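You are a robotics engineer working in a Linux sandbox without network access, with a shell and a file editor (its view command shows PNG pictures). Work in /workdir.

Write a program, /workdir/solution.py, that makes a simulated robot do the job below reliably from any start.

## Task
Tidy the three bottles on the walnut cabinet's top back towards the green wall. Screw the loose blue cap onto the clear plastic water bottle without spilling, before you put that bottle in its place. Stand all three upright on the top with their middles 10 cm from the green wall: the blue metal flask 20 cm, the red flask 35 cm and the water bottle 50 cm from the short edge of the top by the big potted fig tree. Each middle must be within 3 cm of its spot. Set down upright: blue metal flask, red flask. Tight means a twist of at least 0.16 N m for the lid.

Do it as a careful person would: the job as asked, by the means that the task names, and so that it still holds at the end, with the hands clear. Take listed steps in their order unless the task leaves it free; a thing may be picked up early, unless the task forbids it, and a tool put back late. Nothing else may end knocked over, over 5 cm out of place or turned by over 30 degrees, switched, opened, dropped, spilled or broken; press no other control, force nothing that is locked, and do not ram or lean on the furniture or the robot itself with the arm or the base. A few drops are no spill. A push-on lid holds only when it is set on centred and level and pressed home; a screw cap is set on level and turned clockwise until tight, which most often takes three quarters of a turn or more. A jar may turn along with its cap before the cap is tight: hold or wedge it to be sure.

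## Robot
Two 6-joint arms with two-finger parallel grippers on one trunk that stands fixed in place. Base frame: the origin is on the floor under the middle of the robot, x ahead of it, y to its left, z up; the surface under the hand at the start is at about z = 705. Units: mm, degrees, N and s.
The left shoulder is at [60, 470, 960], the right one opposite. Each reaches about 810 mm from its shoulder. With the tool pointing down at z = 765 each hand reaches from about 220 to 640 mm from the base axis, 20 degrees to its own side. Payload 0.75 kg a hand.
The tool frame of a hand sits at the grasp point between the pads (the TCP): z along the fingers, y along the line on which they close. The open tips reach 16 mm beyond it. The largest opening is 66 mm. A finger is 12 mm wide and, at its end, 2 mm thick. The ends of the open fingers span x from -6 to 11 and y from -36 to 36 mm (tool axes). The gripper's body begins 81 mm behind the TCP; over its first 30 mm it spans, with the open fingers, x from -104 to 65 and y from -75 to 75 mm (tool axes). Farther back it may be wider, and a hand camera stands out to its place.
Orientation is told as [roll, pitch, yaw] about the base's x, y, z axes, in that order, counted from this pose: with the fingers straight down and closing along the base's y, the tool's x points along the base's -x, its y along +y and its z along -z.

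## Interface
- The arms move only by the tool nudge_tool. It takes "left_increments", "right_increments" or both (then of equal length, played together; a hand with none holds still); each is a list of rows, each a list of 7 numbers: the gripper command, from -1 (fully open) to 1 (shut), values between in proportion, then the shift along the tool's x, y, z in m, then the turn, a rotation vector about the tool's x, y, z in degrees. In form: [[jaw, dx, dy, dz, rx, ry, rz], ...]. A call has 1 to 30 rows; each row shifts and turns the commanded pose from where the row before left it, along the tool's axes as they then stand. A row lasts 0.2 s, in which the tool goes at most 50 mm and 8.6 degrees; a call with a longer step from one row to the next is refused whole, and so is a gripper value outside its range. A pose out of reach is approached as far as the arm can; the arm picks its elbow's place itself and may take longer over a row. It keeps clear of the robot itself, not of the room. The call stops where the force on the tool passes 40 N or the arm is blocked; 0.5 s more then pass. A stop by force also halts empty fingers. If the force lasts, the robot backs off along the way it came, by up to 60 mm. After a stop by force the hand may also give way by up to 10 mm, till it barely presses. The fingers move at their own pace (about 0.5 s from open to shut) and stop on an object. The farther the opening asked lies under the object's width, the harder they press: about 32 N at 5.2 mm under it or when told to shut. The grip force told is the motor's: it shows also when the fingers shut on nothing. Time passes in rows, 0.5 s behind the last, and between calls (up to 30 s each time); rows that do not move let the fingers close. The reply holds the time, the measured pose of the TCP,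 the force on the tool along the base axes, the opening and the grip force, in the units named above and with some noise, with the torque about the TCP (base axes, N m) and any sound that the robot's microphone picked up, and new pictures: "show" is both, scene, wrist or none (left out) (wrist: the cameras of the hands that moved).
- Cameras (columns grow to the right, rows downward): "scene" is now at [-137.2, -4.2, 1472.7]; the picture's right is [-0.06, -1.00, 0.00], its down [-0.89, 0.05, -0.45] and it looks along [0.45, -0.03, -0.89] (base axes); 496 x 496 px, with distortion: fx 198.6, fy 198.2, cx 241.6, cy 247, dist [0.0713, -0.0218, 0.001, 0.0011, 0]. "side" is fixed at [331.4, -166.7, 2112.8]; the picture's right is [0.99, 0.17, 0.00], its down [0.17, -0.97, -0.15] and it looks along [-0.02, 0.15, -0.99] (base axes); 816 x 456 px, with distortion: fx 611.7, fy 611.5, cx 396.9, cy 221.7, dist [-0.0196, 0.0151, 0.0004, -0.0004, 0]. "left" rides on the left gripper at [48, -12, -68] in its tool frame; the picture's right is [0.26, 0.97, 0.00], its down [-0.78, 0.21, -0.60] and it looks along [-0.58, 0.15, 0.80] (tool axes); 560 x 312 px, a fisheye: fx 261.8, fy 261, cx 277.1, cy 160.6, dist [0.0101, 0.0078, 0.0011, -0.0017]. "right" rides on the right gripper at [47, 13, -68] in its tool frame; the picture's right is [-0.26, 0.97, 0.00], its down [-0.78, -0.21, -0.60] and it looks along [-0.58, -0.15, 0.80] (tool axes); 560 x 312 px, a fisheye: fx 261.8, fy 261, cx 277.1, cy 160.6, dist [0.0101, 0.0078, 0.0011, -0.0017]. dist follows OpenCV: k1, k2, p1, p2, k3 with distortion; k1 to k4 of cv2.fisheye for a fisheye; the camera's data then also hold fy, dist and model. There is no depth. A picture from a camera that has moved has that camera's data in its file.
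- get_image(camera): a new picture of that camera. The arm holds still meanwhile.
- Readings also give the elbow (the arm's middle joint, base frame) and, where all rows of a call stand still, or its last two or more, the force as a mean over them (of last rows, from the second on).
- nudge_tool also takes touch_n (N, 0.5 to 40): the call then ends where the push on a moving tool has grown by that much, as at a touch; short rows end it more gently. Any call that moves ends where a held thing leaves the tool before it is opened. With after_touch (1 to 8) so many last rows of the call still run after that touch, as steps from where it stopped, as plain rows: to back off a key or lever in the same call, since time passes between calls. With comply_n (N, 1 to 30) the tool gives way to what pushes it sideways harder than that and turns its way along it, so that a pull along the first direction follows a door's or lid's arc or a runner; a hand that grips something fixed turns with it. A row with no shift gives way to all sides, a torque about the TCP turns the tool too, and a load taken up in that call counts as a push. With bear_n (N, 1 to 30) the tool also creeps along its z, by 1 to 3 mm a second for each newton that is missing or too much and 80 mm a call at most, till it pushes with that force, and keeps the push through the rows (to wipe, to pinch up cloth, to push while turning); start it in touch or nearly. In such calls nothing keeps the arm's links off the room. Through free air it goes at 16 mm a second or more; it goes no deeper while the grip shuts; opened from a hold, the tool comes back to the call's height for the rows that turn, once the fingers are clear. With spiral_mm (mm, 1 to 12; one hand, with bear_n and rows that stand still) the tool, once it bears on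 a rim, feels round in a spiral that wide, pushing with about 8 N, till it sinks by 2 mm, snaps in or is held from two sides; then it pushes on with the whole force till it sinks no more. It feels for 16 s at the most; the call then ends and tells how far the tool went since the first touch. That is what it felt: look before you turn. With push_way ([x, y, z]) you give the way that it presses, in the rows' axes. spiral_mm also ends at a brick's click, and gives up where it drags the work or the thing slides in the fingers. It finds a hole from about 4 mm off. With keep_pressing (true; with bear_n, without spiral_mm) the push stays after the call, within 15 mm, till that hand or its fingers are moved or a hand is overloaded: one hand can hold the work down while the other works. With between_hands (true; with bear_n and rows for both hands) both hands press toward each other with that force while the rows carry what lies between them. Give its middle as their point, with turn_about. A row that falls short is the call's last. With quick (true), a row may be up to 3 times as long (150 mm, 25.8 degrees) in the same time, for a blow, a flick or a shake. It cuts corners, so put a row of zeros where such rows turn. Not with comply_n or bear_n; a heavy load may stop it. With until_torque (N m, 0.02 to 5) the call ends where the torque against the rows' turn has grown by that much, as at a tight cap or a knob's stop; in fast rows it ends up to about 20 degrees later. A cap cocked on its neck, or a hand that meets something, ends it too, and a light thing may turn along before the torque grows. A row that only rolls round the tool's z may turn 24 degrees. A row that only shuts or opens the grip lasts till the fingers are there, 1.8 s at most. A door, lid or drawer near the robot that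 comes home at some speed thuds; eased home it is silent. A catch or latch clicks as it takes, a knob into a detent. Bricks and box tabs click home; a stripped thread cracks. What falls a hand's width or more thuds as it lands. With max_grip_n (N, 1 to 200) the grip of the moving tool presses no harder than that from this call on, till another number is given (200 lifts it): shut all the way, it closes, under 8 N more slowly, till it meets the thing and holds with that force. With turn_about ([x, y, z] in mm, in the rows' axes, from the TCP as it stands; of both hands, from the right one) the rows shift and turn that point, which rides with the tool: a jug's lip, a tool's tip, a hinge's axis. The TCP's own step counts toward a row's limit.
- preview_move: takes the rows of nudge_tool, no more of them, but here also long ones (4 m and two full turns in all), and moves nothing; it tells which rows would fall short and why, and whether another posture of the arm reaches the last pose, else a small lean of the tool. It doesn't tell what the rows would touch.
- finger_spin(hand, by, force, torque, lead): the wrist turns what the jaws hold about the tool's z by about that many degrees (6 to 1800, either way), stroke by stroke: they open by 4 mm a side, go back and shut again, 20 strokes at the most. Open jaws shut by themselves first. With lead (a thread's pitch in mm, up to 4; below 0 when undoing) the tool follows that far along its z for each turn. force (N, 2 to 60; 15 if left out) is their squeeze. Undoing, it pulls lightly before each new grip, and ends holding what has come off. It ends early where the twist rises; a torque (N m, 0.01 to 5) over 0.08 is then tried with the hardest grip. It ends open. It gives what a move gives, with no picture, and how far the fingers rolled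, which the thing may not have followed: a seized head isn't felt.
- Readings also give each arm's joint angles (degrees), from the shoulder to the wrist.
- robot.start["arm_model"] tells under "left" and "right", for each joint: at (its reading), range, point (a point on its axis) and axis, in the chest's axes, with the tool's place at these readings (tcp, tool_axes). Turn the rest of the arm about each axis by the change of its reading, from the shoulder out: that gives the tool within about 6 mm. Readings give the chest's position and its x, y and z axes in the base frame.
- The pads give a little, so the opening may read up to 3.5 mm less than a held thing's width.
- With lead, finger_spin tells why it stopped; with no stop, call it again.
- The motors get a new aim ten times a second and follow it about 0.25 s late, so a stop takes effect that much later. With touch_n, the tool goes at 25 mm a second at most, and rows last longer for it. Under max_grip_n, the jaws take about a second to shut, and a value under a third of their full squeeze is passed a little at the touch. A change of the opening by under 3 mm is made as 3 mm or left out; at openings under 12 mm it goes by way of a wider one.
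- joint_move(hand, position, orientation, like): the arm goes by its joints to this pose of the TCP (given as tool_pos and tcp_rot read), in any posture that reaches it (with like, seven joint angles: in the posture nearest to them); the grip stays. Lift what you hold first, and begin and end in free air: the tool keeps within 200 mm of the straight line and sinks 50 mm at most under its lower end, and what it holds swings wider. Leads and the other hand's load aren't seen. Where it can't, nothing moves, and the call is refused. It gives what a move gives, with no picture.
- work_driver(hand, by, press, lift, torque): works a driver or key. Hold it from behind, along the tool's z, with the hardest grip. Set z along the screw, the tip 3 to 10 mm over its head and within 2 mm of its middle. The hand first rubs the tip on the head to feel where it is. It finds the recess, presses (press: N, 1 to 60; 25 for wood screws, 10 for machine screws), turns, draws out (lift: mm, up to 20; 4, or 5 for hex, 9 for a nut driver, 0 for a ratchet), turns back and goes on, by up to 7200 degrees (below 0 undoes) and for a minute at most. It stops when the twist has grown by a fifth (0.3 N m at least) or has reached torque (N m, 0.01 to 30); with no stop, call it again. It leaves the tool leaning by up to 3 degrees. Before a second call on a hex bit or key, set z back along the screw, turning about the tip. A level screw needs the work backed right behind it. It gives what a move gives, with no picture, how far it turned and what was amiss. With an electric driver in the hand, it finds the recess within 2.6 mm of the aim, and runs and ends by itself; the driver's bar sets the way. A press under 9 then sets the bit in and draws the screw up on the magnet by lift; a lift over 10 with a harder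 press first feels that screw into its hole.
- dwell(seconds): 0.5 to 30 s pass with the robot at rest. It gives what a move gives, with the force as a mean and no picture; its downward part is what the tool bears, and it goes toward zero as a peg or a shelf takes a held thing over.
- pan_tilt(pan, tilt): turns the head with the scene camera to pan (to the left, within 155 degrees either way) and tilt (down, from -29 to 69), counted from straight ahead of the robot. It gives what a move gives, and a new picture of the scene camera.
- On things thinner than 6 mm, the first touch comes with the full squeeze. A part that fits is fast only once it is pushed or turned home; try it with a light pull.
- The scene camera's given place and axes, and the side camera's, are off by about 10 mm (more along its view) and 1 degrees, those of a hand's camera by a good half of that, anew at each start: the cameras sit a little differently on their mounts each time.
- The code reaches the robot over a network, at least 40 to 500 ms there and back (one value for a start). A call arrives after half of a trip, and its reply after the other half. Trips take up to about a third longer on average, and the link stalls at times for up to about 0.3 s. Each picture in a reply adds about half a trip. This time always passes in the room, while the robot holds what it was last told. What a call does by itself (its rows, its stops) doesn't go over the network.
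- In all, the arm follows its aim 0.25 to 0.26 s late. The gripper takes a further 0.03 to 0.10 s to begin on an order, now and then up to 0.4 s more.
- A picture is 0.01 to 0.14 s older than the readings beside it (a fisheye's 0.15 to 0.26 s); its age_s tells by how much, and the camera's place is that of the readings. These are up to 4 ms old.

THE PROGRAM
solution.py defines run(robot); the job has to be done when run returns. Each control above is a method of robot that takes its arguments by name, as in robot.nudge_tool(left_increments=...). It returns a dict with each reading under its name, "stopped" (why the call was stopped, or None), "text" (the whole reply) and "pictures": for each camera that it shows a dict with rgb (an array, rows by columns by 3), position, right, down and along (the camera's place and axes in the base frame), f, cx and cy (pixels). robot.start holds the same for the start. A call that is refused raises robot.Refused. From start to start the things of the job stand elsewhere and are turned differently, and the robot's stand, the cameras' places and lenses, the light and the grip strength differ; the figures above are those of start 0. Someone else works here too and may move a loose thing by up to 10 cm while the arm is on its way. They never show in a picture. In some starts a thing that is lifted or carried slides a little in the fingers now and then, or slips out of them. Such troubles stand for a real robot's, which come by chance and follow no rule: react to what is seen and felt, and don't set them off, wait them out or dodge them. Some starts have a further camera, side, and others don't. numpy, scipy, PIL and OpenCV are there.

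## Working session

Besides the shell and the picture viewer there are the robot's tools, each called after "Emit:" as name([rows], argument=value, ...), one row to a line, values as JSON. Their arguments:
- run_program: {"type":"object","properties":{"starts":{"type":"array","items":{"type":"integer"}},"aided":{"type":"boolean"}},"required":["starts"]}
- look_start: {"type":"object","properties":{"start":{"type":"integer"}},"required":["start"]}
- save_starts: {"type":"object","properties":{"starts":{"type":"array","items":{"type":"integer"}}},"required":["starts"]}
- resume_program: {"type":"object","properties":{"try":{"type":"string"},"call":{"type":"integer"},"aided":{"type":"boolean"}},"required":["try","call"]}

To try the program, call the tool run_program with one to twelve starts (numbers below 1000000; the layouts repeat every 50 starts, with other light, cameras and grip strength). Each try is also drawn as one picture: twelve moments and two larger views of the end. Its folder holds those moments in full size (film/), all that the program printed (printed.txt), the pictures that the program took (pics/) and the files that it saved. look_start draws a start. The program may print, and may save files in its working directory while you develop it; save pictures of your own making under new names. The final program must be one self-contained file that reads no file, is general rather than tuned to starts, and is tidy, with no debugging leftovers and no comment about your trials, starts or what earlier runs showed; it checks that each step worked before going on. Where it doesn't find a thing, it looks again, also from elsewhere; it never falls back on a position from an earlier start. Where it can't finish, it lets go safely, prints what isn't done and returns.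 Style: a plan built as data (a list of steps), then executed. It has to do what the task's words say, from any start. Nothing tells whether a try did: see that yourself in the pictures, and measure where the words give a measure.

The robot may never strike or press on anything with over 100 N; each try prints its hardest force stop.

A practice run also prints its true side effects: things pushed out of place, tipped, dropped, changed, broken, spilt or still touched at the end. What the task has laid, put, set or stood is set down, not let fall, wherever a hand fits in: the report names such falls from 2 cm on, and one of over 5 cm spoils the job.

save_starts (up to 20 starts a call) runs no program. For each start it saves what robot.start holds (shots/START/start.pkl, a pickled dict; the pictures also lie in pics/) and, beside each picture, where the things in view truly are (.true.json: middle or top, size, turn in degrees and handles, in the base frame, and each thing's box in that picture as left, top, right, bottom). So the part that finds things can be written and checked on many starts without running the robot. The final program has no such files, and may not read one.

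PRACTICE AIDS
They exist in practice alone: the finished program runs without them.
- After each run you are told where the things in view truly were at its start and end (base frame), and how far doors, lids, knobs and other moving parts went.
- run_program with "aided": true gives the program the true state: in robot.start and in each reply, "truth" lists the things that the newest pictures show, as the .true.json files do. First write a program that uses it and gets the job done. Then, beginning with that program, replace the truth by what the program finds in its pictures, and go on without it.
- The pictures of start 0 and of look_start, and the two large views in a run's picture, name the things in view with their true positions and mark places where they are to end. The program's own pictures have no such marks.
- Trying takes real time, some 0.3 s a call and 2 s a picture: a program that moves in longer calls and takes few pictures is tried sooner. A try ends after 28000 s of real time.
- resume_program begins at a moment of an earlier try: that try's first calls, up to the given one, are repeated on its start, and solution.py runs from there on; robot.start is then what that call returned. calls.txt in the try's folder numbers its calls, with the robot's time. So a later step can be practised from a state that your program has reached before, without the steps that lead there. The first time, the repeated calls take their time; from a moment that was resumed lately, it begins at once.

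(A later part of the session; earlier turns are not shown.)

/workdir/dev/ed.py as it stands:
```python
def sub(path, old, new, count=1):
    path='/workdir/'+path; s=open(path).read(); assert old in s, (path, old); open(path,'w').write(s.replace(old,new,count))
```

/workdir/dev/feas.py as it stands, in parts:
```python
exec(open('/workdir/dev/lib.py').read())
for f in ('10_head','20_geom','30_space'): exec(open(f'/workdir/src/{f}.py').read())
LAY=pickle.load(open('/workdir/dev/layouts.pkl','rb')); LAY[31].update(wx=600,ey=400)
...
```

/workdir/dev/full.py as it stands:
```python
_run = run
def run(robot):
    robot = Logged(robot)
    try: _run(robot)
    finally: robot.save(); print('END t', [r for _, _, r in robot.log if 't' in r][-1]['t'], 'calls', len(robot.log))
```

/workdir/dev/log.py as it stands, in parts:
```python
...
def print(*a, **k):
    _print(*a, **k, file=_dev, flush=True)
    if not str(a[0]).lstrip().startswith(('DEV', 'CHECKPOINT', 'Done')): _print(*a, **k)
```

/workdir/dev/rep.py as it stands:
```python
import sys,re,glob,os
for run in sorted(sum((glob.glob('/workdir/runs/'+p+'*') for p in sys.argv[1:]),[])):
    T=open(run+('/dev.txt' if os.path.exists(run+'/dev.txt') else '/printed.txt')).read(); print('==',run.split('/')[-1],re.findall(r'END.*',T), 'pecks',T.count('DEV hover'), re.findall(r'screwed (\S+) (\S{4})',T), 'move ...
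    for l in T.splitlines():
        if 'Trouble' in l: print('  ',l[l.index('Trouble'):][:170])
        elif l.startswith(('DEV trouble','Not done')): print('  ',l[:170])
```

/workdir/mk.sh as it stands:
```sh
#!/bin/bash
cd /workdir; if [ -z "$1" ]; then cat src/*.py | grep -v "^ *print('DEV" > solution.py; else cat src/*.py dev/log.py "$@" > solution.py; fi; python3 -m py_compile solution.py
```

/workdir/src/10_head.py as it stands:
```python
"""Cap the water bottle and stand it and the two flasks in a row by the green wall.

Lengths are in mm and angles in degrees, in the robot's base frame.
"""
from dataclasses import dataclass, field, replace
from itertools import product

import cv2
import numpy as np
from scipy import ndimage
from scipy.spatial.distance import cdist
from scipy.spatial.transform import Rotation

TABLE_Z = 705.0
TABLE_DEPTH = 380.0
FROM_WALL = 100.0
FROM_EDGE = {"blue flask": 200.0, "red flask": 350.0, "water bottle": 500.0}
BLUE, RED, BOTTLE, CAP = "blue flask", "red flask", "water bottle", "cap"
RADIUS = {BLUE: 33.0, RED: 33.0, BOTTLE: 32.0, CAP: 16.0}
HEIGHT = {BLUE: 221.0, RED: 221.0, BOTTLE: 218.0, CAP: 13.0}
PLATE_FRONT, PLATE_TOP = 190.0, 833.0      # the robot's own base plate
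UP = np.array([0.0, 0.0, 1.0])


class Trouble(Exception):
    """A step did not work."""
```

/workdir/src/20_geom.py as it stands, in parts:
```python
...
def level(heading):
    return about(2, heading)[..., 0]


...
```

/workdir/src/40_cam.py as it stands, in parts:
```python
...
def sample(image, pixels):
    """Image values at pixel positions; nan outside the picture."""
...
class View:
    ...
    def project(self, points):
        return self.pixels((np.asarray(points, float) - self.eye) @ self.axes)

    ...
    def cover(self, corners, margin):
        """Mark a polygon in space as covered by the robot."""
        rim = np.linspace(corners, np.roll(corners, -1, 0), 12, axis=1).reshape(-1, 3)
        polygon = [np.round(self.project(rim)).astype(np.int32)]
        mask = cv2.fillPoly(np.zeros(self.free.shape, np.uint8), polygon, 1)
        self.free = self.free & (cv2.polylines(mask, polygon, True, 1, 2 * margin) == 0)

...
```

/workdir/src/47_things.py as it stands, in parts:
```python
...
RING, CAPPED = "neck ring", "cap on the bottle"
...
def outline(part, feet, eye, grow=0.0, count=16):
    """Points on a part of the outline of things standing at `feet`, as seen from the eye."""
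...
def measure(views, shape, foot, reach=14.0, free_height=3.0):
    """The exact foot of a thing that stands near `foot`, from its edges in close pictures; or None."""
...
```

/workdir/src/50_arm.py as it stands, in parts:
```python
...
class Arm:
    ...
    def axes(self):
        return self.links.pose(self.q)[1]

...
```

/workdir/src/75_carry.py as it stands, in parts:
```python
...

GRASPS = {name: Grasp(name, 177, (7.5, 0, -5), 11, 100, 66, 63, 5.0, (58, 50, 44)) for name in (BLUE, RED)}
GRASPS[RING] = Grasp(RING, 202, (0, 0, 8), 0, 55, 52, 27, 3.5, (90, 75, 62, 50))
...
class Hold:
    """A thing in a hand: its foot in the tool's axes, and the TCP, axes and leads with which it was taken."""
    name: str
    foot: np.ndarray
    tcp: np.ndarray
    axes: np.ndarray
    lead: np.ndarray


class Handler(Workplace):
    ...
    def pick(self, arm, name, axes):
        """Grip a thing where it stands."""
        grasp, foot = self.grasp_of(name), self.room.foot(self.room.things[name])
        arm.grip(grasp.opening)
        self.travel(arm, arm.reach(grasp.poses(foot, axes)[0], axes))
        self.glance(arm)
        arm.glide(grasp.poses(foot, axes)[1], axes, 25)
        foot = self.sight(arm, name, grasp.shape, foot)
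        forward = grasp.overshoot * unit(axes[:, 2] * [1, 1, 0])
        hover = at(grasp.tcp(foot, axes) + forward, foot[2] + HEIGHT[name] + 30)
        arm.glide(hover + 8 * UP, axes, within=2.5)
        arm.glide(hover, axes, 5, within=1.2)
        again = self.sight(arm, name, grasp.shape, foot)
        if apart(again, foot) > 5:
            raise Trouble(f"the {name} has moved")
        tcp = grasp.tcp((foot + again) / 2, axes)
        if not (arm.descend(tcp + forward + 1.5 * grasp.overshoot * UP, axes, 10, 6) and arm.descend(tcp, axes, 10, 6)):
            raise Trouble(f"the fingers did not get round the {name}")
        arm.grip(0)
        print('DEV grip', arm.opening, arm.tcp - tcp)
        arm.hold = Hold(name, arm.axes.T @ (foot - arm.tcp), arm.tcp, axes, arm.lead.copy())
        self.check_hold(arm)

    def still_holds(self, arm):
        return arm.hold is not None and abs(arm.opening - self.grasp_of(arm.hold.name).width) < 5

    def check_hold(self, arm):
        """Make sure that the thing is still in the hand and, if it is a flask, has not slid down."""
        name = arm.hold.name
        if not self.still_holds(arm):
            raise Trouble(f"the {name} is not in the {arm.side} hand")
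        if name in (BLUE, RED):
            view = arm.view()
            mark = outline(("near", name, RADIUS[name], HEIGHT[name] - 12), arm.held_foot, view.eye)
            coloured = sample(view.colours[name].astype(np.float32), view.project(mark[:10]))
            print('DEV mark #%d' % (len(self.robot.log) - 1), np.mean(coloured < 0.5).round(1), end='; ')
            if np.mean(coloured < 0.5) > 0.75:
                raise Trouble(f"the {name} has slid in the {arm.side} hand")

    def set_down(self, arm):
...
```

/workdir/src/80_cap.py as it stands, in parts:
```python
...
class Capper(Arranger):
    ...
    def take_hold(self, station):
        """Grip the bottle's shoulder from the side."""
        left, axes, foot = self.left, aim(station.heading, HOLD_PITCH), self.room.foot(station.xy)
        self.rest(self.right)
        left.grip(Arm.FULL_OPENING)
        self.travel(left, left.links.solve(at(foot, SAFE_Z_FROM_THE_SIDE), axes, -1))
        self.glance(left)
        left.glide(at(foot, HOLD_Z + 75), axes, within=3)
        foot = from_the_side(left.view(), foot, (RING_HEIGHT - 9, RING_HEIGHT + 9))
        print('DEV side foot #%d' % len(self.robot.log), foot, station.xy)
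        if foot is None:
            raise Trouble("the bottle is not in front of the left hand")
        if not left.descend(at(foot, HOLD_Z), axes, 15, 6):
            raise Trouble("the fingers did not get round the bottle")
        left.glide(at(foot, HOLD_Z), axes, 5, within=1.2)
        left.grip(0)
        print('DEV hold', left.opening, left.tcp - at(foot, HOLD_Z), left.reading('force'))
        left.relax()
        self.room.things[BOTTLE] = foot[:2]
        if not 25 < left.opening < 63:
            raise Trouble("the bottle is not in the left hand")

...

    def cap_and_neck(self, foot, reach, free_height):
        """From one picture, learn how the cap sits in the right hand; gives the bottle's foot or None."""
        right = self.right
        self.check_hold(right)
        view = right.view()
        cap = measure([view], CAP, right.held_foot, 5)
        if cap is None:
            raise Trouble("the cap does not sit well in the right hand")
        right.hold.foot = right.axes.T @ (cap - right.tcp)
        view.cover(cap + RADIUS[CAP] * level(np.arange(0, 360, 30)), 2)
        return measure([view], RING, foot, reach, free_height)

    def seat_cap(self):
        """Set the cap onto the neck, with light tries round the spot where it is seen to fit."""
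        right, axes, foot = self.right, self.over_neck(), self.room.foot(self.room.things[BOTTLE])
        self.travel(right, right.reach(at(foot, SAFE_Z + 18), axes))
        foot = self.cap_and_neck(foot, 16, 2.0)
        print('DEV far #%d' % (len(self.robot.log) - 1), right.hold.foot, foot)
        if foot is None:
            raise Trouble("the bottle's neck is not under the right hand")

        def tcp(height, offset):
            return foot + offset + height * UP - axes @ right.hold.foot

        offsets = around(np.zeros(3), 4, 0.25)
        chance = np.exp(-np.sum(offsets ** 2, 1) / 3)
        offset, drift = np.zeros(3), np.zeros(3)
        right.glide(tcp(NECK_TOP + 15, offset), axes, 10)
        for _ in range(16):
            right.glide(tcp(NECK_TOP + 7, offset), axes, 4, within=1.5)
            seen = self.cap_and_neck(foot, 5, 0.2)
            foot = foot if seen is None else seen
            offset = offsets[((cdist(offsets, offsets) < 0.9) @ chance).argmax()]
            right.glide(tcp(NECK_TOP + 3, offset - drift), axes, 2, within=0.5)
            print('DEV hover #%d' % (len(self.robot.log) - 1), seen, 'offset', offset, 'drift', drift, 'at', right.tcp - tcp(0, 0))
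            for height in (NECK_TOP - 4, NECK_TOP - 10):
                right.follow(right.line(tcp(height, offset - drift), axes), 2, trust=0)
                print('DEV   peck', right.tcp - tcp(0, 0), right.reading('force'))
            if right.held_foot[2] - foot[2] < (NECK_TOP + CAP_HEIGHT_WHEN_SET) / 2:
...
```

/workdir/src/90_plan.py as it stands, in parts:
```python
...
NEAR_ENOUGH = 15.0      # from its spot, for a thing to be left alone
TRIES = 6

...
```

View /tmp/m.png

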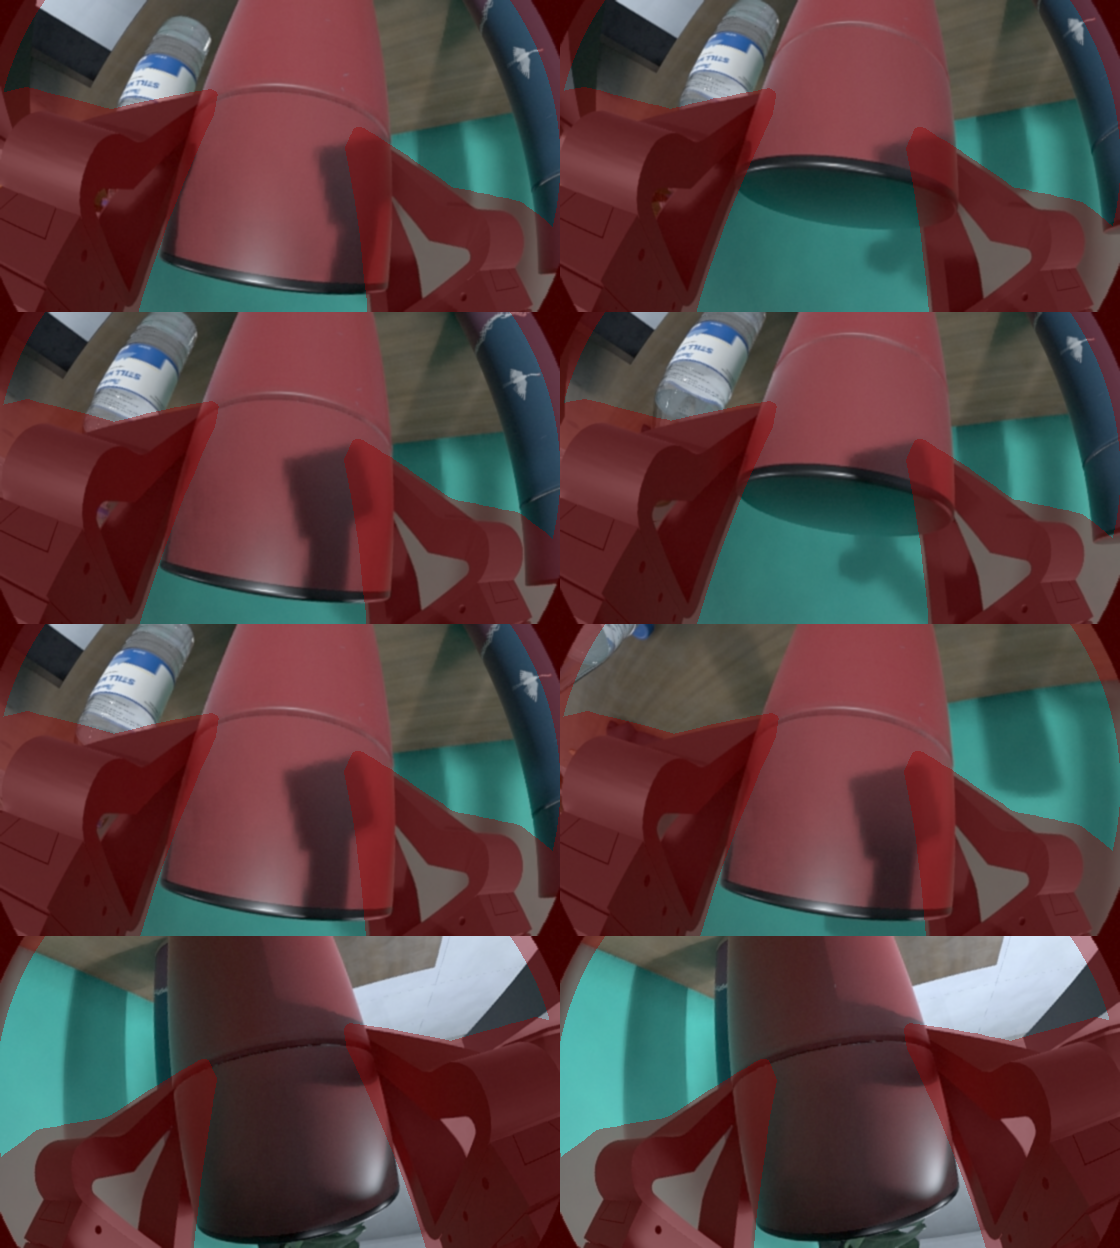

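```bash
cd /workdir; cat > /tmp/e.py <<'E'
exec(open('/workdir/dev/ed.py').read())
sub('src/75_carry.py','''    """A thing in a hand: its foot in the tool's axes, and the TCP, axes and leads with which it was taken."""
    name: str
    foot: np.ndarray
    tcp: np.ndarray
    axes: np.ndarray
    lead: np.ndarray
''','''    """A thing in a hand: its foot in the tool's axes, and the state of the hand when it was taken."""
    name: str
    foot: np.ndarray
    tcp: np.ndarray
    axes: np.ndarray
    lead: np.ndarray
    opening: float
    rim: float = 0.0
''')
sub('src/75_carry.py','''arm.tcp, axes, arm.lead.copy())
        self.check_hold(arm)
''','''arm.tcp, axes, arm.lead.copy(), arm.opening)
        if not self.still_holds(arm):
            raise Trouble(f"the {arm.side} hand missed the {name}")
        if name in FLASKS:
            arm.hold.rim = self.rim_in_place(arm)
''')
sub('src/75_carry.py','''    def check_hold(self, arm):
        """Make sure that the thing is still in the hand and, if it is a flask, has not slid down."""
        name = arm.hold.name
        if not self.still_holds(arm):
            raise Trouble(f"the {name} is not in the {arm.side} hand")
        if name in (BLUE, RED):
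            view = arm.view()
            mark = outline(("near", name, RADIUS[name], HEIGHT[name] - 12), arm.held_foot, view.eye)
            coloured = sample(view.colours[name].astype(np.float32), view.project(mark[:10]))
            print('DEV mark #%d' % (len(self.robot.log) - 1), np.mean(coloured < 0.5).round(1), end='; ')
            if np.mean(coloured < 0.5) > 0.75:
                raise Trouble(f"the {name} has slid in the {arm.side} hand")
''','''    def rim_in_place(self, arm):
        """What shows just under a held flask's rim, from 1 (its own colour) to -1 (the wall)."""
        name, view = arm.hold.name, arm.view()
        mark = outline(("near", name, RADIUS[name], HEIGHT[name] - 12), arm.held_foot, view.eye)[:10]
        shown = np.nan_to_num(sample(view.colours[name].astype(np.float32) - view.wall, view.project(mark))).mean()
        print('DEV mark #%d' % (len(self.robot.log) - 1), round(float(shown), 1), end='; ')
        return shown

    def check_hold(self, arm):
        """Make sure that the thing is still in the hand and, if it is a flask, has not slid down."""
        hold = arm.hold
        if not self.still_holds(arm):
            raise Trouble(f"the {hold.name} is not in the {arm.side} hand")
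        if hold.name in FLASKS and (abs(arm.opening - hold.opening) > 1.2 or self.rim_in_place(arm) < hold.rim - 0.75):
            raise Trouble(f"the {hold.name} has slid in the {arm.side} hand")
''')
sub('src/10_head.py','''RADIUS = {''','''FLASKS = (BLUE, RED)
RADIUS = {''')
import re
for f in ('47_things','75_carry','78_room'):
    p=f'/workdir/src/{f}.py'; s=open(p).read(); s=s.replace('(BLUE, RED)','FLASKS').replace('zip(FLASKS','zip(FLASKS'); open(p,'w').write(s)
sub('src/80_cap.py','''    def cap_and_neck(self, foot, reach, free_height):
        """From one picture, learn how the cap sits in the right hand; gives the bottle's foot or None."""
        right = self.right
        self.check_hold(right)
        view = right.view()
        cap = measure([view], CAP, right.held_foot, 5)
        if cap is None:
            raise Trouble("the cap does not sit well in the right hand")
        right.hold.foot = right.axes.T @ (cap - right.tcp)
        view.cover(cap + RADIUS[CAP] * level(np.arange(0, 360, 30)), 2)
        return measure([view], RING, foot, reach, free_height)
''','''    def cap_and_neck(self, foot, reach, free_height):
        """From one picture, learn how the cap sits in the right hand; gives its foot and the bottle's, or None."""
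        right = self.right
        self.check_hold(right)
        view = right.view()
        cap = measure([view], CAP, right.held_foot, 5)
        if cap is not None:
            right.hold.foot = right.axes.T @ (cap - right.tcp)
        view.cover(right.held_foot + RADIUS[CAP] * level(np.arange(0, 360, 30)), 2)
        return cap, measure([view], RING, foot, reach, free_height)
''')
sub('src/80_cap.py','''        foot = self.cap_and_neck(foot, 16, 2.0)
''','''        cap, foot = self.cap_and_neck(foot, 16, 2.0)
''')
sub('src/80_cap.py','''        if foot is None:
            raise Trouble("the bottle's neck is not under the right hand")
''','''        if cap is None:
            raise Trouble("the cap does not sit well in the right hand")
        if foot is None:
            raise Trouble("the bottle's neck is not under the right hand")
''')
sub('src/80_cap.py','seen = self.cap_and_neck(foot, 5, 0.2)','_, seen = self.cap_and_neck(foot, 5, 0.2)',2)
sub('src/90_plan.py','TRIES = 6','TRIES = 8')
E
python3 /tmp/e.py; grep -n FLASKS src/*; grep -n -E "DEV (far|hover|measure cap)" runs/029_start*/printed.txt runs/026*/printed.txt | grep -o -E "^[^ ]*|measure cap [^;]*;" | paste -sd' ' | sed 's/runs/\nruns/g' | cut -c1-200 | head -70
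```

```text
src/10_head.py:19:FLASKS = (BLUE, RED)
src/47_things.py:9:          for name in FLASKS}
src/75_carry.py:34:GRASPS = {name: Grasp(name, 177, (7.5, 0, -5), 11, 100, 66, 63, 5.0, (58, 50, 44)) for name in FLASKS}
src/75_carry.py:139:        if name in FLASKS:
src/75_carry.py:158:        if hold.name in FLASKS and (abs(arm.opening - hold.opening) > 1.2 or self.rim_in_place(arm) < hold.rim - 0.75):
src/78_room.py:42:            gaps = np.array([bare.having(name, room.things[name]).clearance(middles, radii) for name in FLASKS])
src/78_room.py:43:            gaps = np.minimum(gaps, [[apart(xy, room.things[name]) - 70] for name in FLASKS])
src/78_room.py:49:                names = [name for name, gap in zip(FLASKS, gaps[:, k]) if gap < needed] + [BOTTLE] * int(to_move)
src/78_room.py:108:            return name == CAP or self.can_stand(FLASKS, {**self.room.things, BOTTLE: station.xy, name: spot})

runs/029_start1/printed.txt:62:DEV measure cap [1.0] 80 80 [0.33, 0.2, 0.78]; 
runs/029_start1/printed.txt:63:DEV measure cap [1.0] 80 80 [0.26, 0.18, 0.48]; 
runs/029_start1/printed.txt:71:DEV measure cap [0.78] 62 62 [0.26, 0.16, 0.36]; 
runs/029_start1/printed.txt:72:DEV measure cap [0.72] 60 60 [0.28, 0.18, 0.39]; 
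runs/029_start1/printed.txt:163:DEV measure cap on the bottle [1.0] 80 80 [0.46, 0.47, 0.53]; 
runs/029_start1/printed.txt:164:DEV measure cap on the bottle [1.0] 80 80 [0.28, 0.25, 0.32]; 
runs/029_start2/printed.txt:9:DEV measure cap [1.0] 80 80 [0.27, 0.67, 0.72]; 
runs/029_start2/printed.txt:10:DEV measure cap [1.0] 80 80 [0.21, 0.42, 0.41]; 
runs/029_start2/printed.txt:59:DEV measure cap [1.0] 80 80 [0.36, 0.18, 0.88]; 
runs/029_start2/printed.txt:60:DEV measure cap [1.0] 80 80 [0.28, 0.16, 0.56]; 
runs/029_start2/printed.txt:68:DEV measure cap [0.82] 62 62 [0.29, 0.18, 0.46]; 
runs/029_start2/printed.txt:69:DEV measure cap [0.61] 57 58 [0.3, 0.19, 0.46]; 
runs/029_start2/printed.txt:72:DEV measure cap [0.8] 44 46 [0.37, 0.21, 0.53]; 
runs/029_start2/printed.txt:73:DEV measure cap [0.77] 50 51 [0.34, 0.22, 0.49]; 
runs/029_start2/printed.txt:76:DEV measure cap [0.67] 48 49 [0.34, 0.24, 0.52]; 
runs/029_start2/printed.txt:77:DEV measure cap [0.81] 43 44 [0.44, 0.21, 0.58]; 
runs/029_start2/printed.txt:80:DEV measure cap [0.76] 56 58 [0.33, 0.2, 0.49]; 
runs/029_start2/printed.txt:81:DEV measure cap [0.85] 48 54 [0.39, 0.21, 0.53]; 
runs/029_start2/printed.txt:177:DEV measure cap on the bottle [1.0] 80 80 [0.56, 0.5, 0.62]; 
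runs/029_start2/printed.txt:178:DEV measure cap on the bottle [1.0] 79 79 [0.33, 0.27, 0.39]; 
runs/029_start4/printed.txt:86:DEV measure cap [1.0] 80 80 [0.25, 0.3, 0.91]; 
runs/029_start4/printed.txt:87:DEV measure cap [1.0] 80 80 [0.21, 0.24, 0.58]; 
runs/029_start4/printed.txt:95:DEV measure cap [0.86] 55 57 [0.33, 0.19, 0.5]; 
runs/029_start4/printed.txt:96:DEV measure cap [0.79] 43 48 [0.48, 0.2, 0.65]; 
runs/029_start5/printed.txt:8:DEV measure cap [1.0] 80 80 [0.51, 0.18, 0.72]; 
runs/029_start5/printed.txt:9:DEV measure cap [1.0] 80 80 [0.34, 0.15, 0.42]; 
runs/029_start5/printed.txt:35:DEV measure cap [1.0] 80 80 [0.16, 0.31, 0.75]; 
runs/029_start5/printed.txt:36:DEV measure cap [1.0] 80 80 [0.14, 0.26, 0.48]; 
runs/029_start5/printed.txt:44:DEV measure cap [0.81] 62 66 [0.28, 0.17, 0.4]; 
runs/029_start5/printed.txt:45:DEV measure cap [0.69] 59 60 [0.29, 0.19, 0.4]; 
runs/029_start5/printed.txt:48:DEV measure cap [0.65] 58 59 [0.3, 0.17, 0.42]; 
runs/029_start5/printed.txt:49:DEV measure cap [0.72] 59 60 [0.3, 0.19, 0.41]; 
runs/029_start5/printed.txt:144:DEV measure cap on the bottle [0.96] 80 80 [0.48, 0.44, 0.53]; 
runs/029_start5/printed.txt:145:DEV measure cap on the bottle [1.0] 80 80 [0.29, 0.24, 0.34]; 
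runs/029_start6/printed.txt:9:DEV measure cap [1.0] 80 80 [0.48, 0.19, 0.76]; 
runs/029_start6/printed.txt:10:DEV measure cap [1.0] 80 80 [0.31, 0.15, 0.43]; 
runs/029_start6/printed.txt:61:DEV measure cap [1.0] 80 80 [0.29, 0.22, 0.83]; 
runs/029_start6/printed.txt:62:DEV measure cap [1.0] 80 80 [0.23, 0.18, 0.5]; 
runs/029_start6/printed.txt:70:DEV measure cap [0.63] 57 61 [0.26, 0.2, 0.42]; 
runs/029_start6/printed.txt:90:DEV measure cap [1.0] 80 80 [0.29, 0.21, 0.81]; 
runs/029_start6/printed.txt:91:DEV measure cap [1.0] 80 80 [0.23, 0.18, 0.51]; 
runs/029_start6/printed.txt:99:DEV measure cap [0.58] 56 58 [0.26, 0.19, 0.4]; 
runs/029_start6/printed.txt:100:DEV measure cap [0.62] 43 43 [0.38, 0.2, 0.5]; 
runs/029_start6/printed.txt:211:DEV measure cap on the bottle [1.0] 80 80 [0.51, 0.36, 0.57]; 
runs/029_start6/printed.txt:212:DEV measure cap on the bottle [1.0] 78 79 [0.31, 0.22, 0.36]; 
runs/029_start7/printed.txt:77:DEV measure cap [1.0] 80 80 [0.37, 0.2, 0.94]; 
runs/029_start7/printed.txt:78:DEV measure cap [1.0] 80 80 [0.29, 0.16, 0.57]; 
runs/029_start7/printed.txt:86:DEV measure cap [0.96] 63 63 [0.3, 0.17, 0.46]; 
runs/029_start7/printed.txt:87:DEV measure cap [0.84] 61 63 [0.31, 0.19, 0.47]; 
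runs/029_start7/printed.txt:176:DEV measure cap on the bottle [1.0] 80 80 [0.48, 0.56, 0.65]; 
runs/029_start7/printed.txt:177:DEV measure cap on the bottle [1.0] 78 78 [0.3, 0.33, 0.4]; 
runs/026_start16/printed.txt:9:DEV measure cap [0.49] 80 80 [0.43, 0.55, 0.63]; 
runs/026_start16/printed.txt:10:DEV measure cap [0.5] 76 76 [0.26, 0.34, 0.36]; 
runs/026_start16/printed.txt:56:DEV measure cap [1.0] 80 80 [0.34, 0.16, 0.78]; 
runs/026_start16/printed.txt:57:DEV measure cap [1.0] 80 80 [0.26, 0.14, 0.48]; 
runs/026_start16/printed.txt:65:DEV measure cap [0.65] 67 67 [0.23, 0.14, 0.35]; 
runs/026_start16/printed.txt:66:DEV measure cap [0.61] 63 64 [0.25, 0.16, 0.36]; 
runs/026_start16/printed.txt:157:DEV measure cap on the bottle [1.0] 80 80 [0.49, 0.43, 0.55]; 
runs/026_start16/printed.txt:158:DEV measure cap on the bottle [1.0] 80 80 [0.28, 0.23, 0.32]; 
runs/026_start16/printed.txt:174:DEV measure cap on the bottle [1.0] 80 80 [0.42, 0.35, 0.5]; 
runs/026_start16/printed.txt:175:DEV measure cap on the bottle [1.0] 80 80 [0.29, 0.23, 0.32]; 
runs/026_start24/printed.txt:32:DEV measure cap [1.0] 80 80 [0.24, 0.5, 0.79]; 
runs/026_start24/printed.txt:33:DEV measure cap [1.0] 80 80 [0.17, 0.32, 0.45]; 
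runs/026_start24/printed.txt:78:DEV measure cap [1.0] 80 80 [0.25, 0.25, 0.77]; 
runs/026_start24/printed.txt:79:DEV measure cap [1.0] 80 80 [0.2, 0.22, 0.53]; 
runs/026_start24/printed.txt:87:DEV measure cap [0.99] 68 68 [0.23, 0.15, 0.38]; 
runs/026_start24/printed.txt:88:DEV measure cap [0.8] 50 51 [0.36, 0.17, 0.49]; 
runs/026_start24/printed.txt:182:DEV measure cap on the bottle [1.0] 80 80 [0.55, 0.39, 0.59]; 
runs/026_start24/printed.txt:183:DEV measure cap on the bottle [1.0] 77 79 [0.31, 0.23, 0.37];
```

```bash
cd /workdir; ./mk.sh dev/full.py && python3 -c "
import solution" && rm -f dev.txt
```

```text
(no output)
```

Emit:
run_program(starts=[8,9,10,11,12,13])

```text
start 8: the program ran to its end; ended at 558 s after 309 calls; force stops 0; side effects: none; picture: runs/030_start8/film.png
truly, at the start (base frame, mm): vacuum flask middle [339.0, 254.0, 806.0], turned 122.0 degrees; narrow walnut top top [410.0, 18.0, 705.0], turned -90.0 degrees; vacuum flask middle [255.0, 0.0, 806.0], turned -85.0 degrees; water bottle middle [321.0, -122.0, 811.0], turned 89.0 degrees; flask cap middle [339.0, 254.0, 906.0], turned 122.0 degrees; flask cap middle [255.0, 0.0, 906.0], turned -85.0 degrees; lid middle [300.0, -268.0, 711.0], turned -90.0 degrees
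truly, at the end (base frame, mm): vacuum flask middle [507.0, 145.0, 806.0], turned 125.0 degrees; narrow walnut top top [410.0, 18.0, 705.0], turned -90.0 degrees; vacuum flask middle [507.0, -2.0, 806.0], turned -72.0 degrees; water bottle middle [502.0, -147.0, 811.0], turned 70.0 degrees; dark cloth middle [404.0, -553.0, 721.0], its own corners [[383.0, -533.0, 706.0], [333.0, -590.0, 721.0], [461.0, -660.0, 706.0], [463.0, -513.0, 706.0]], 37% lying open; lid middle [502.0, -147.0, 915.0], turned 143.0 degrees; flask cap middle [507.0, 145.0, 906.0], turned 125.0 degrees
END t 558.0 calls 310

start 9: the program ran to its end; ended at 644 s after 404 calls; force stops 0; side effects: none; picture: runs/030_start9/film.png
truly, at the start (base frame, mm): vacuum flask middle [298.0, 261.0, 806.0], turned 28.0 degrees; narrow walnut top top [410.0, 119.0, 705.0], turned -90.0 degrees; vacuum flask middle [251.0, 152.0, 806.0], turned -168.0 degrees; water bottle middle [313.0, -4.0, 811.0], turned -145.0 degrees; flask cap middle [298.0, 261.0, 906.0], turned 28.0 degrees; flask cap middle [251.0, 152.0, 906.0], turned -168.0 degrees; lid middle [345.0, -130.0, 711.0], turned -90.0 degrees
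truly, at the end (base frame, mm): vacuum flask middle [503.0, 242.0, 806.0], turned 62.0 degrees; narrow walnut top top [410.0, 119.0, 705.0], turned -90.0 degrees; vacuum flask middle [508.0, 104.0, 806.0], turned -172.0 degrees; water bottle middle [499.0, -50.0, 811.0], turned -170.0 degrees; flask cap middle [503.0, 242.0, 906.0], turned 62.0 degrees; dark cloth middle [404.0, -453.0, 721.0], its own corners [[384.0, -433.0, 706.0], [333.0, -490.0, 721.0], [461.0, -560.0, 706.0], [463.0, -413.0, 706.0]], 37% lying open; pothos in a red pot middle [362.0, -711.0, 884.0], turned -90.0 degrees
Trouble: the red flask has slid in the left hand.
END t 644.0 calls 405

start 10: the program ran to its end; ended at 781 s after 478 calls; force stops 0; side effects: none; picture: runs/030_start10/film.png
truly, at the start (base frame, mm): vacuum flask middle [375.0, 163.0, 806.0], turned -78.0 degrees; narrow walnut top top [460.0, 18.0, 705.0], turned -90.0 degrees; vacuum flask middle [324.0, -11.0, 806.0], turned 157.0 degrees; water bottle middle [336.0, -109.0, 811.0], turned -16.0 degrees; flask cap middle [375.0, 163.0, 906.0], turned -78.0 degrees; flask cap middle [324.0, -11.0, 906.0], turned 157.0 degrees; lid middle [309.0, -230.0, 711.0], turned -90.0 degrees
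truly, at the end (base frame, mm): vacuum flask middle [548.0, 145.0, 806.0], turned -60.0 degrees; narrow walnut top top [460.0, 18.0, 705.0], turned -90.0 degrees; vacuum flask middle [556.0, -4.0, 806.0], turned 113.0 degrees; water bottle middle [550.0, -149.0, 811.0], turned -42.0 degrees
Trouble: the water bottle is not where it was.
Trouble: the bottle is not in front of the left hand.
Trouble: the bottle is not in front of the left hand.
Trouble: the bottle is not in front of the left hand.
Trouble: the left arm was stopped: out of reach.
Trouble: the fingers did not get round the bottle.
Trouble: the fingers did not get round the bottle.
Trouble: the left arm was stopped: out of reach.
END t 781.2 calls 479

start 11: the program ran to its end; ended at 661 s after 343 calls; force stops 0; side effects: none; picture: runs/030_start11/film.png
truly, at the start (base frame, mm): vacuum flask middle [418.0, 118.0, 806.0], turned 70.0 degrees; narrow walnut top top [460.0, 69.0, 705.0], turned -90.0 degrees; vacuum flask middle [305.0, 102.0, 806.0], turned -110.0 degrees; water bottle middle [384.0, -92.0, 811.0], turned -90.0 degrees; flask cap middle [305.0, 102.0, 906.0], turned -110.0 degrees; flask cap middle [418.0, 118.0, 906.0], turned 70.0 degrees; lid middle [310.0, -180.0, 711.0], turned -90.0 degrees
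truly, at the end (base frame, mm): vacuum flask middle [551.0, 189.0, 806.0], turned 53.0 degrees; narrow walnut top top [460.0, 69.0, 705.0], turned -90.0 degrees; vacuum flask middle [557.0, 51.0, 806.0], turned -64.0 degrees; water bottle middle [550.0, -95.0, 811.0], turned -103.0 degrees; flask cap middle [551.0, 189.0, 906.0], turned 53.0 degrees; dark cloth middle [454.0, -503.0, 721.0], its own corners [[434.0, -483.0, 706.0], [383.0, -540.0, 721.0], [511.0, -610.0, 706.0], [513.0, -463.0, 706.0]], 37% lying open
END t 660.7 calls 344

start 12: the program ran to its end; ended at 687 s after 362 calls; force stops 0; side effects: none; picture: runs/030_start12/film.png
truly, at the start (base frame, mm): vacuum flask middle [342.0, 225.0, 806.0], turned 163.0 degrees; narrow walnut top top [410.0, 69.0, 705.0], turned -90.0 degrees; vacuum flask middle [344.0, 73.0, 806.0], turned -46.0 degrees; water bottle middle [373.0, -82.0, 811.0], turned 92.0 degrees; flask cap middle [344.0, 73.0, 906.0], turned -46.0 degrees; flask cap middle [342.0, 225.0, 906.0], turned 163.0 degrees; lid middle [300.0, -114.0, 711.0], turned -90.0 degrees
truly, at the end (base frame, mm): vacuum flask middle [507.0, 195.0, 806.0], turned 173.0 degrees; narrow walnut top top [410.0, 69.0, 705.0], turned -90.0 degrees; vacuum flask middle [506.0, 49.0, 806.0], turned -33.0 degrees; water bottle middle [497.0, -100.0, 811.0], turned 82.0 degrees; flask cap middle [507.0, 195.0, 906.0], turned 173.0 degrees; dark cloth middle [404.0, -503.0, 721.0], its own corners [[384.0, -483.0, 706.0], [333.0, -540.0, 721.0], [461.0, -610.0, 706.0], [463.0, -463.0, 706.0]], 37% lying open
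END t 686.5 calls 363

start 13: the program ran to its end; ended at 707 s after 369 calls; force stops 0; side effects: none; picture: runs/030_start13/film.png
truly, at the start (base frame, mm): vacuum flask middle [366.0, 286.0, 806.0], turned 146.0 degrees; narrow walnut top top [460.0, 69.0, 705.0], turned -90.0 degrees; vacuum flask middle [374.0, 40.0, 806.0], turned 79.0 degrees; water bottle middle [368.0, -88.0, 811.0], turned -58.0 degrees; flask cap middle [374.0, 40.0, 906.0], turned 79.0 degrees; flask cap middle [366.0, 286.0, 906.0], turned 146.0 degrees; lid middle [350.0, -226.0, 711.0], turned -90.0 degrees
truly, at the end (base frame, mm): vacuum flask middle [557.0, 193.0, 806.0], turned 149.0 degrees; narrow walnut top top [460.0, 69.0, 705.0], turned -90.0 degrees; vacuum flask middle [556.0, 50.0, 806.0], turned 122.0 degrees; water bottle middle [560.0, -94.0, 811.0], turned -76.0 degrees; dark cloth middle [454.0, -503.0, 721.0], its own corners [[434.0, -483.0, 706.0], [383.0, -540.0, 721.0], [511.0, -610.0, 706.0], [513.0, -463.0, 706.0]], 37% lying open; flask cap middle [557.0, 193.0, 906.0], turned 149.0 degrees
Trouble: the red flask has slid in the left hand.
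END t 706.8 calls 370
```

```bash
cd /workdir; python3 dev/rep.py 030; grep -v -E "DEV   (down|set|peck)|DEV twist|DEV leg|DEV mark" runs/030_start10/dev.txt | cut -c1-260 | head -90
```

```text
== 030_start10 ['END t 781.2 calls 479'] pecks 1 [('280.0', '0.43')] moves 5
   Trouble: the water bottle is not where it was.
   DEV trouble at #115 6 ['attempt', 'cap_bottle', 'new', 'fetch_cap', 'pick', 'glance']
   Trouble: the bottle is not in front of the left hand.
   DEV trouble at #129 4 ['attempt', 'cap_bottle', 'new', 'take_hold']
   Trouble: the bottle is not in front of the left hand.
   DEV trouble at #141 4 ['attempt', 'cap_bottle', 'new', 'take_hold']
   Trouble: the bottle is not in front of the left hand.
   DEV trouble at #154 4 ['attempt', 'cap_bottle', 'new', 'take_hold']
   Trouble: the left arm was stopped: out of reach.
   DEV trouble at #162 7 ['attempt', 'cap_bottle', 'new', 'take_hold', 'travel', 'follow', 'send']
   Trouble: the fingers did not get round the bottle.
   DEV trouble at #175 4 ['attempt', 'cap_bottle', 'new', 'take_hold']
   Trouble: the fingers did not get round the bottle.
   DEV trouble at #190 4 ['attempt', 'cap_bottle', 'new', 'take_hold']
   Trouble: the left arm was stopped: out of reach.
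   DEV trouble at #193 6 ['attempt', 'free_hands', 'rest', 'travel', 'follow', 'send']
== 030_start11 ['END t 660.7 calls 344'] pecks 1 [('275.0', '0.60')] moves 5
== 030_start12 ['END t 686.5 calls 363'] pecks 1 [('475.0', '0.49')] moves 5
== 030_start13 ['END t 706.8 calls 370'] pecks 1 [('595.0', '0.47')] moves 5
   Trouble: the red flask has slid in the left hand.
   DEV trouble at #269 4 ['attempt', 'stand', 'move', 'check_hold']
== 030_start8 ['END t 558.0 calls 310'] pecks 1 [('275.0', '0.47')] moves 4
== 030_start9 ['END t 644.0 calls 405'] pecks 2 [('280.0', '0.42')] moves 6
   Trouble: the red flask has slid in the left hand.
   DEV trouble at #355 4 ['attempt', 'stand', 'move', 'check_hold']
DEV [659.1 340.2 703. ] -0.6680503222973401 dict_values([19, 20]) [array([-1. , -0.3, -0. ,  4.6, -2.6,  3.3]), array([-1.3,  0.1,  0.4,  2.3, -1.2, -1.1])]
Done: find the wall and the top's short edge.
DEV survey {'blue flask': ([382.0, 155.0], 2.04), 'red flask': ([330.0, -20.0], 1.96), 'water bottle': ([336.0, -122.0], 2.18), 'cap': ([311.0, -236.0], 2.07)}

CHECKPOINT 47 survey t 89.6
DEV plan red flask left pitch 58 headings -61 -49 gap 41 via [475.1  -7.6] to [475.1  -7.6]
DEV plan blue flask left pitch 58 headings -44 -33 gap 41 via [469.3 148. ] to [556.8 141.4]
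DEV plan red flask left pitch 44 headings -65 -44 gap 14 via [515.1  -8.1] to [555.1  -8.6]
DEV plan water bottle right pitch 90 headings 52 52 gap 60 via [374.4 -66.5] to [374.4 -66.5]
DEV station [374.4 -66.5] -60 ['red flask', 'water bottle'] 0.87
DEV glance blue flask 0.18 0.28 47; DEV glance red flask 1.05 1.05 0; DEV glance water bottle 1.39 1.36 4; DEV glance cap 1.63 1.67 4; DEV measure red flask [0.65] 70 84 [0.34, 0.45, 0.29]; DEV sight #54 red flask [330.7 -15.2 706.8]
DEV measure red flask [0.32] 46 46 [0.35, 0.25, 0.25]; DEV sight #60 red flask [331.1 -15.2 707.2]
DEV grip 61.2 [ 1.2  0.7 -0.7]
DEV survey {'blue flask': ([380.0, 156.0], 2.26), 'red flask': ([475.0, -19.0], 1.97), 'water bottle': ([337.0, -119.0], 3.47), 'cap': ([311.0, -236.0], 1.86)}

CHECKPOINT 94 survey t 160.2
DEV station [ 335.7 -121.6] -77 [] -0.81
DEV glance blue flask 0.12 0.21 52; DEV glance red flask 0.0 0.04 73; DEV glance water bottle 1.32 1.31 4; DEV glance cap 0.94 0.97 9; DEV side 2052 33.8; DEV side foot #102 [ 344.7 -117.8  703. ] [ 335.7 -121.6]
DEV hold 51.5 [-0.8 -0.5 -0.8] [ 1.9 -4.  -0.7]

CHECKPOINT 111 take_hold t 189.4
DEV glance blue flask 0.39 0.38 8; DEV glance red flask 0.62 0.62 8; DEV glance water bottle 0.61 0.9 115; Trouble: the water bottle is not where it was.
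DEV trouble at #115 6 ['attempt', 'cap_bottle', 'new', 'fetch_cap', 'pick', 'glance']
DEV survey {'blue flask': ([382.0, 156.0], 1.71), 'red flask': ([475.0, -19.0], 1.98), 'water bottle': ([337.0, -119.0], 2.86), 'cap': ([310.0, -236.0], 1.72)}

CHECKPOINT 123 survey t 211.0
DEV station [ 344.7 -117.8] -72 [] -0.83
DEV glance blue flask 0.06 0.2 61; DEV glance red flask 0.0 0.03 125; DEV glance water bottle 1.41 1.43 13; DEV glance cap 0.94 0.97 9; DEV side 2155 40.7; DEV side foot #130 None [ 344.7 -117.8]
Trouble: the bottle is not in front of the left hand.
DEV trouble at #129 4 ['attempt', 'cap_bottle', 'new', 'take_hold']
DEV survey {'blue flask': ([382.0, 155.0], 1.74), 'red flask': ([475.0, -19.0], 2.0), 'water bottle': ([337.0, -119.0], 2.87), 'cap': ([311.0, -236.0], 1.82)}

CHECKPOINT 135 survey t 234.8
DEV station [ 344.7 -117.8] -72 [] -0.83
DEV glance blue flask 0.07 0.19 61; DEV glance red flask 0.0 0.04 127; DEV glance water bottle 1.38 1.4 13; DEV glance cap 0.94 0.97 9; DEV side 2231 41.1; DEV side foot #142 None [ 344.7 -117.8]
Trouble: the bottle is not in front of the left hand.
DEV trouble at #141 4 ['attempt', 'cap_bottle', 'new', 'take_hold']
DEV survey {'blue flask': ([382.0, 155.0], 1.72), 'red flask': ([475.0, -19.0], 2.02), 'water bottle': ([337.0, -119.0], 2.85), 'cap': ([311.0, -236.0], 2.04)}

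CHECKPOINT 147 survey t 258.8
DEV station [ 344.7 -117.8] -72 [] -0.83
DEV glance blue flask 0.06 0.18 66; DEV glance red flask 0.0 0.03 114; DEV glance water bottle 1.35 1.36 13; DEV glance cap 0.94 0.97 9; DEV side 2447 40.2; DEV side foot #155 None [ 344.7 -117.8]
Trouble: the bottle is not in front of the left hand.
DEV trouble at #154 4 ['attempt', 'cap_bottle', 'new', 'take_hold']
DEV survey {'blue flask': ([383.0, 155.0], 1.69), 'red flask': ([475.0, -19.0], 1.98), 'water bottle': ([338.0, -119.0], 2.8), 'cap': ([310.0, -236.0], 1.96)}

CHECKPOINT 160 survey t 284.2
DEV station [ 344.7 -117.8] -72 [] -0.83
Trouble: the left arm was stopped: out of reach.
DEV trouble at #162 7 ['attempt', 'cap_bottle', 'new', 'take_hold', 'travel', 'follow', 'send']
DEV survey {'blue flask': ([382.0, 155.0], 1.69), 'red flask': ([475.0, -19.0], 1.98), 'water bottle': ([337.0, -119.0], 2.84), 'cap': ([310.0, -236.0], 2.05)}

CHECKPOINT 166 survey t 296.6
DEV station [ 344.7 -117.8] -72 [] -0.83
DEV glance blue flask 0.12 0.21 65; DEV glance red flask 0.0 0.03 69; DEV glance water bottle 1.43 1.42 13; DEV glance cap 0.94 0.97 9; DEV side 1585 33.9; DEV side foot #175 [ 344.5 -117.9  703. ] [ 344.7 -117.8]
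Trouble: the fingers did not get round the bottle.
DEV trouble at #175 4 ['attempt', 'cap_bottle', 'new', 'take_hold']
DEV survey {'blue flask': ([382.0, 156.0], 1.71), 'red flask': ([475.0, -19.0], 1.91), 'water bottle': ([338.0, -119.0], 2.86), 'cap': ([310.0, -236.0], 1.79)}

CHECKPOINT 181 survey t 324.8
DEV station [ 344.7 -117.8] -72 [] -0.83
DEV glance blue flask 0.06 0.18 61; DEV glance red flask 0.0 0.03 158; DEV glance water bottle 1.43 1.42 13; DEV glance cap 0.94 0.97 9; DEV side 1424 33.3; DEV side foot #190 [ 344.7 -117.8  703. ] [ 344.7 -117.8]
Trouble: the fingers did not get round the bottle.
DEV trouble at #190 4 ['attempt', 'cap_bottle', 'new', 'take_hold']
Trouble: the left arm was stopped: out of reach.
DEV trouble at #193 6 ['attempt', 'free_hands', 'rest', 'travel', 'follow', 'send']
DEV survey {'blue flask': ([382.0, 155.0], 1.67), 'red flask': ([475.0, -19.0], 1.99), 'water bottle': ([337.0, -119.0], 2.82), 'cap': ([310.0, -236.0], 2.02)}

CHECKPOINT 197 survey t 355.1
DEV station [ 344.7 -117.8] -72 [] -0.83
DEV glance blue flask 0.06 0.16 61; DEV glance red flask 0.0 0.03 125; DEV glance water bottle 1.39 1.41 13; DEV glance cap 0.94 0.97 9; DEV side 1710 33.8; DEV side foot #209 [ 344.6 -117.8  703. ] [ 344.7 -117.8]
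DEV hold 51.2 [-0.1  0.2 -0.6] [ 4.3 -7.1 -0.7]

CHECKPOINT 221 take_hold t 394.1
DEV glance blue flask 0.49 0.49 6; DEV glance red flask 0.69 0.69 12; DEV glance water bottle 0.71 0.93 110; DEV glance cap 1.43 1.43 0; DEV measure cap [0.99] 80 80 [0.29, 0.2, 0.82]; DEV sight #228 cap [ 313.6 -231.3  699.7]
DEV measure cap [1.0] 80 80 [0.23, 0.16, 0.49]; DEV sight #232 cap [ 313.4 -230.9  700.5]
DEV grip 30.3 [0.9 0.1 0.8]

CHECKPOINT 238 fetch_cap t 420.8
DEV measure cap [0.83] 59 59 [0.25, 0.16, 0.38]; DEV measure neck ring [0.89] 71 74 [0.3, 0.14, 1.18]; DEV far #240 [-0.  -0.7 18.4] [ 342.2 -110.7  702.8]
DEV measure cap [0.68] 58 61 [0.24, 0.17, 0.39]; DEV measure neck ring [0.54] 38 42 [0.16, 0.22, 0.2]; DEV hover #251 [ 341.8 -110.8  702.9] offset [0. 0. 0.] drift [0. 0. 0.] at [ -0.7  -0.5 214.6]

CHECKPOINT 253 seat_cap t 446.6
DEV screwed 280.0 0.4356566478885702 30

CHECKPOINT 278 screw_cap t 477.8
Done: screw the cap onto the water bottle.
DEV survey {'blue flask': ([382.0, 155.0], 1.71), 'red flask': ([475.0, -19.0], 1.97), 'water bottle': ([339.0, -117.0], 2.75)}

CHECKPOINT 289 survey t 502.0
```

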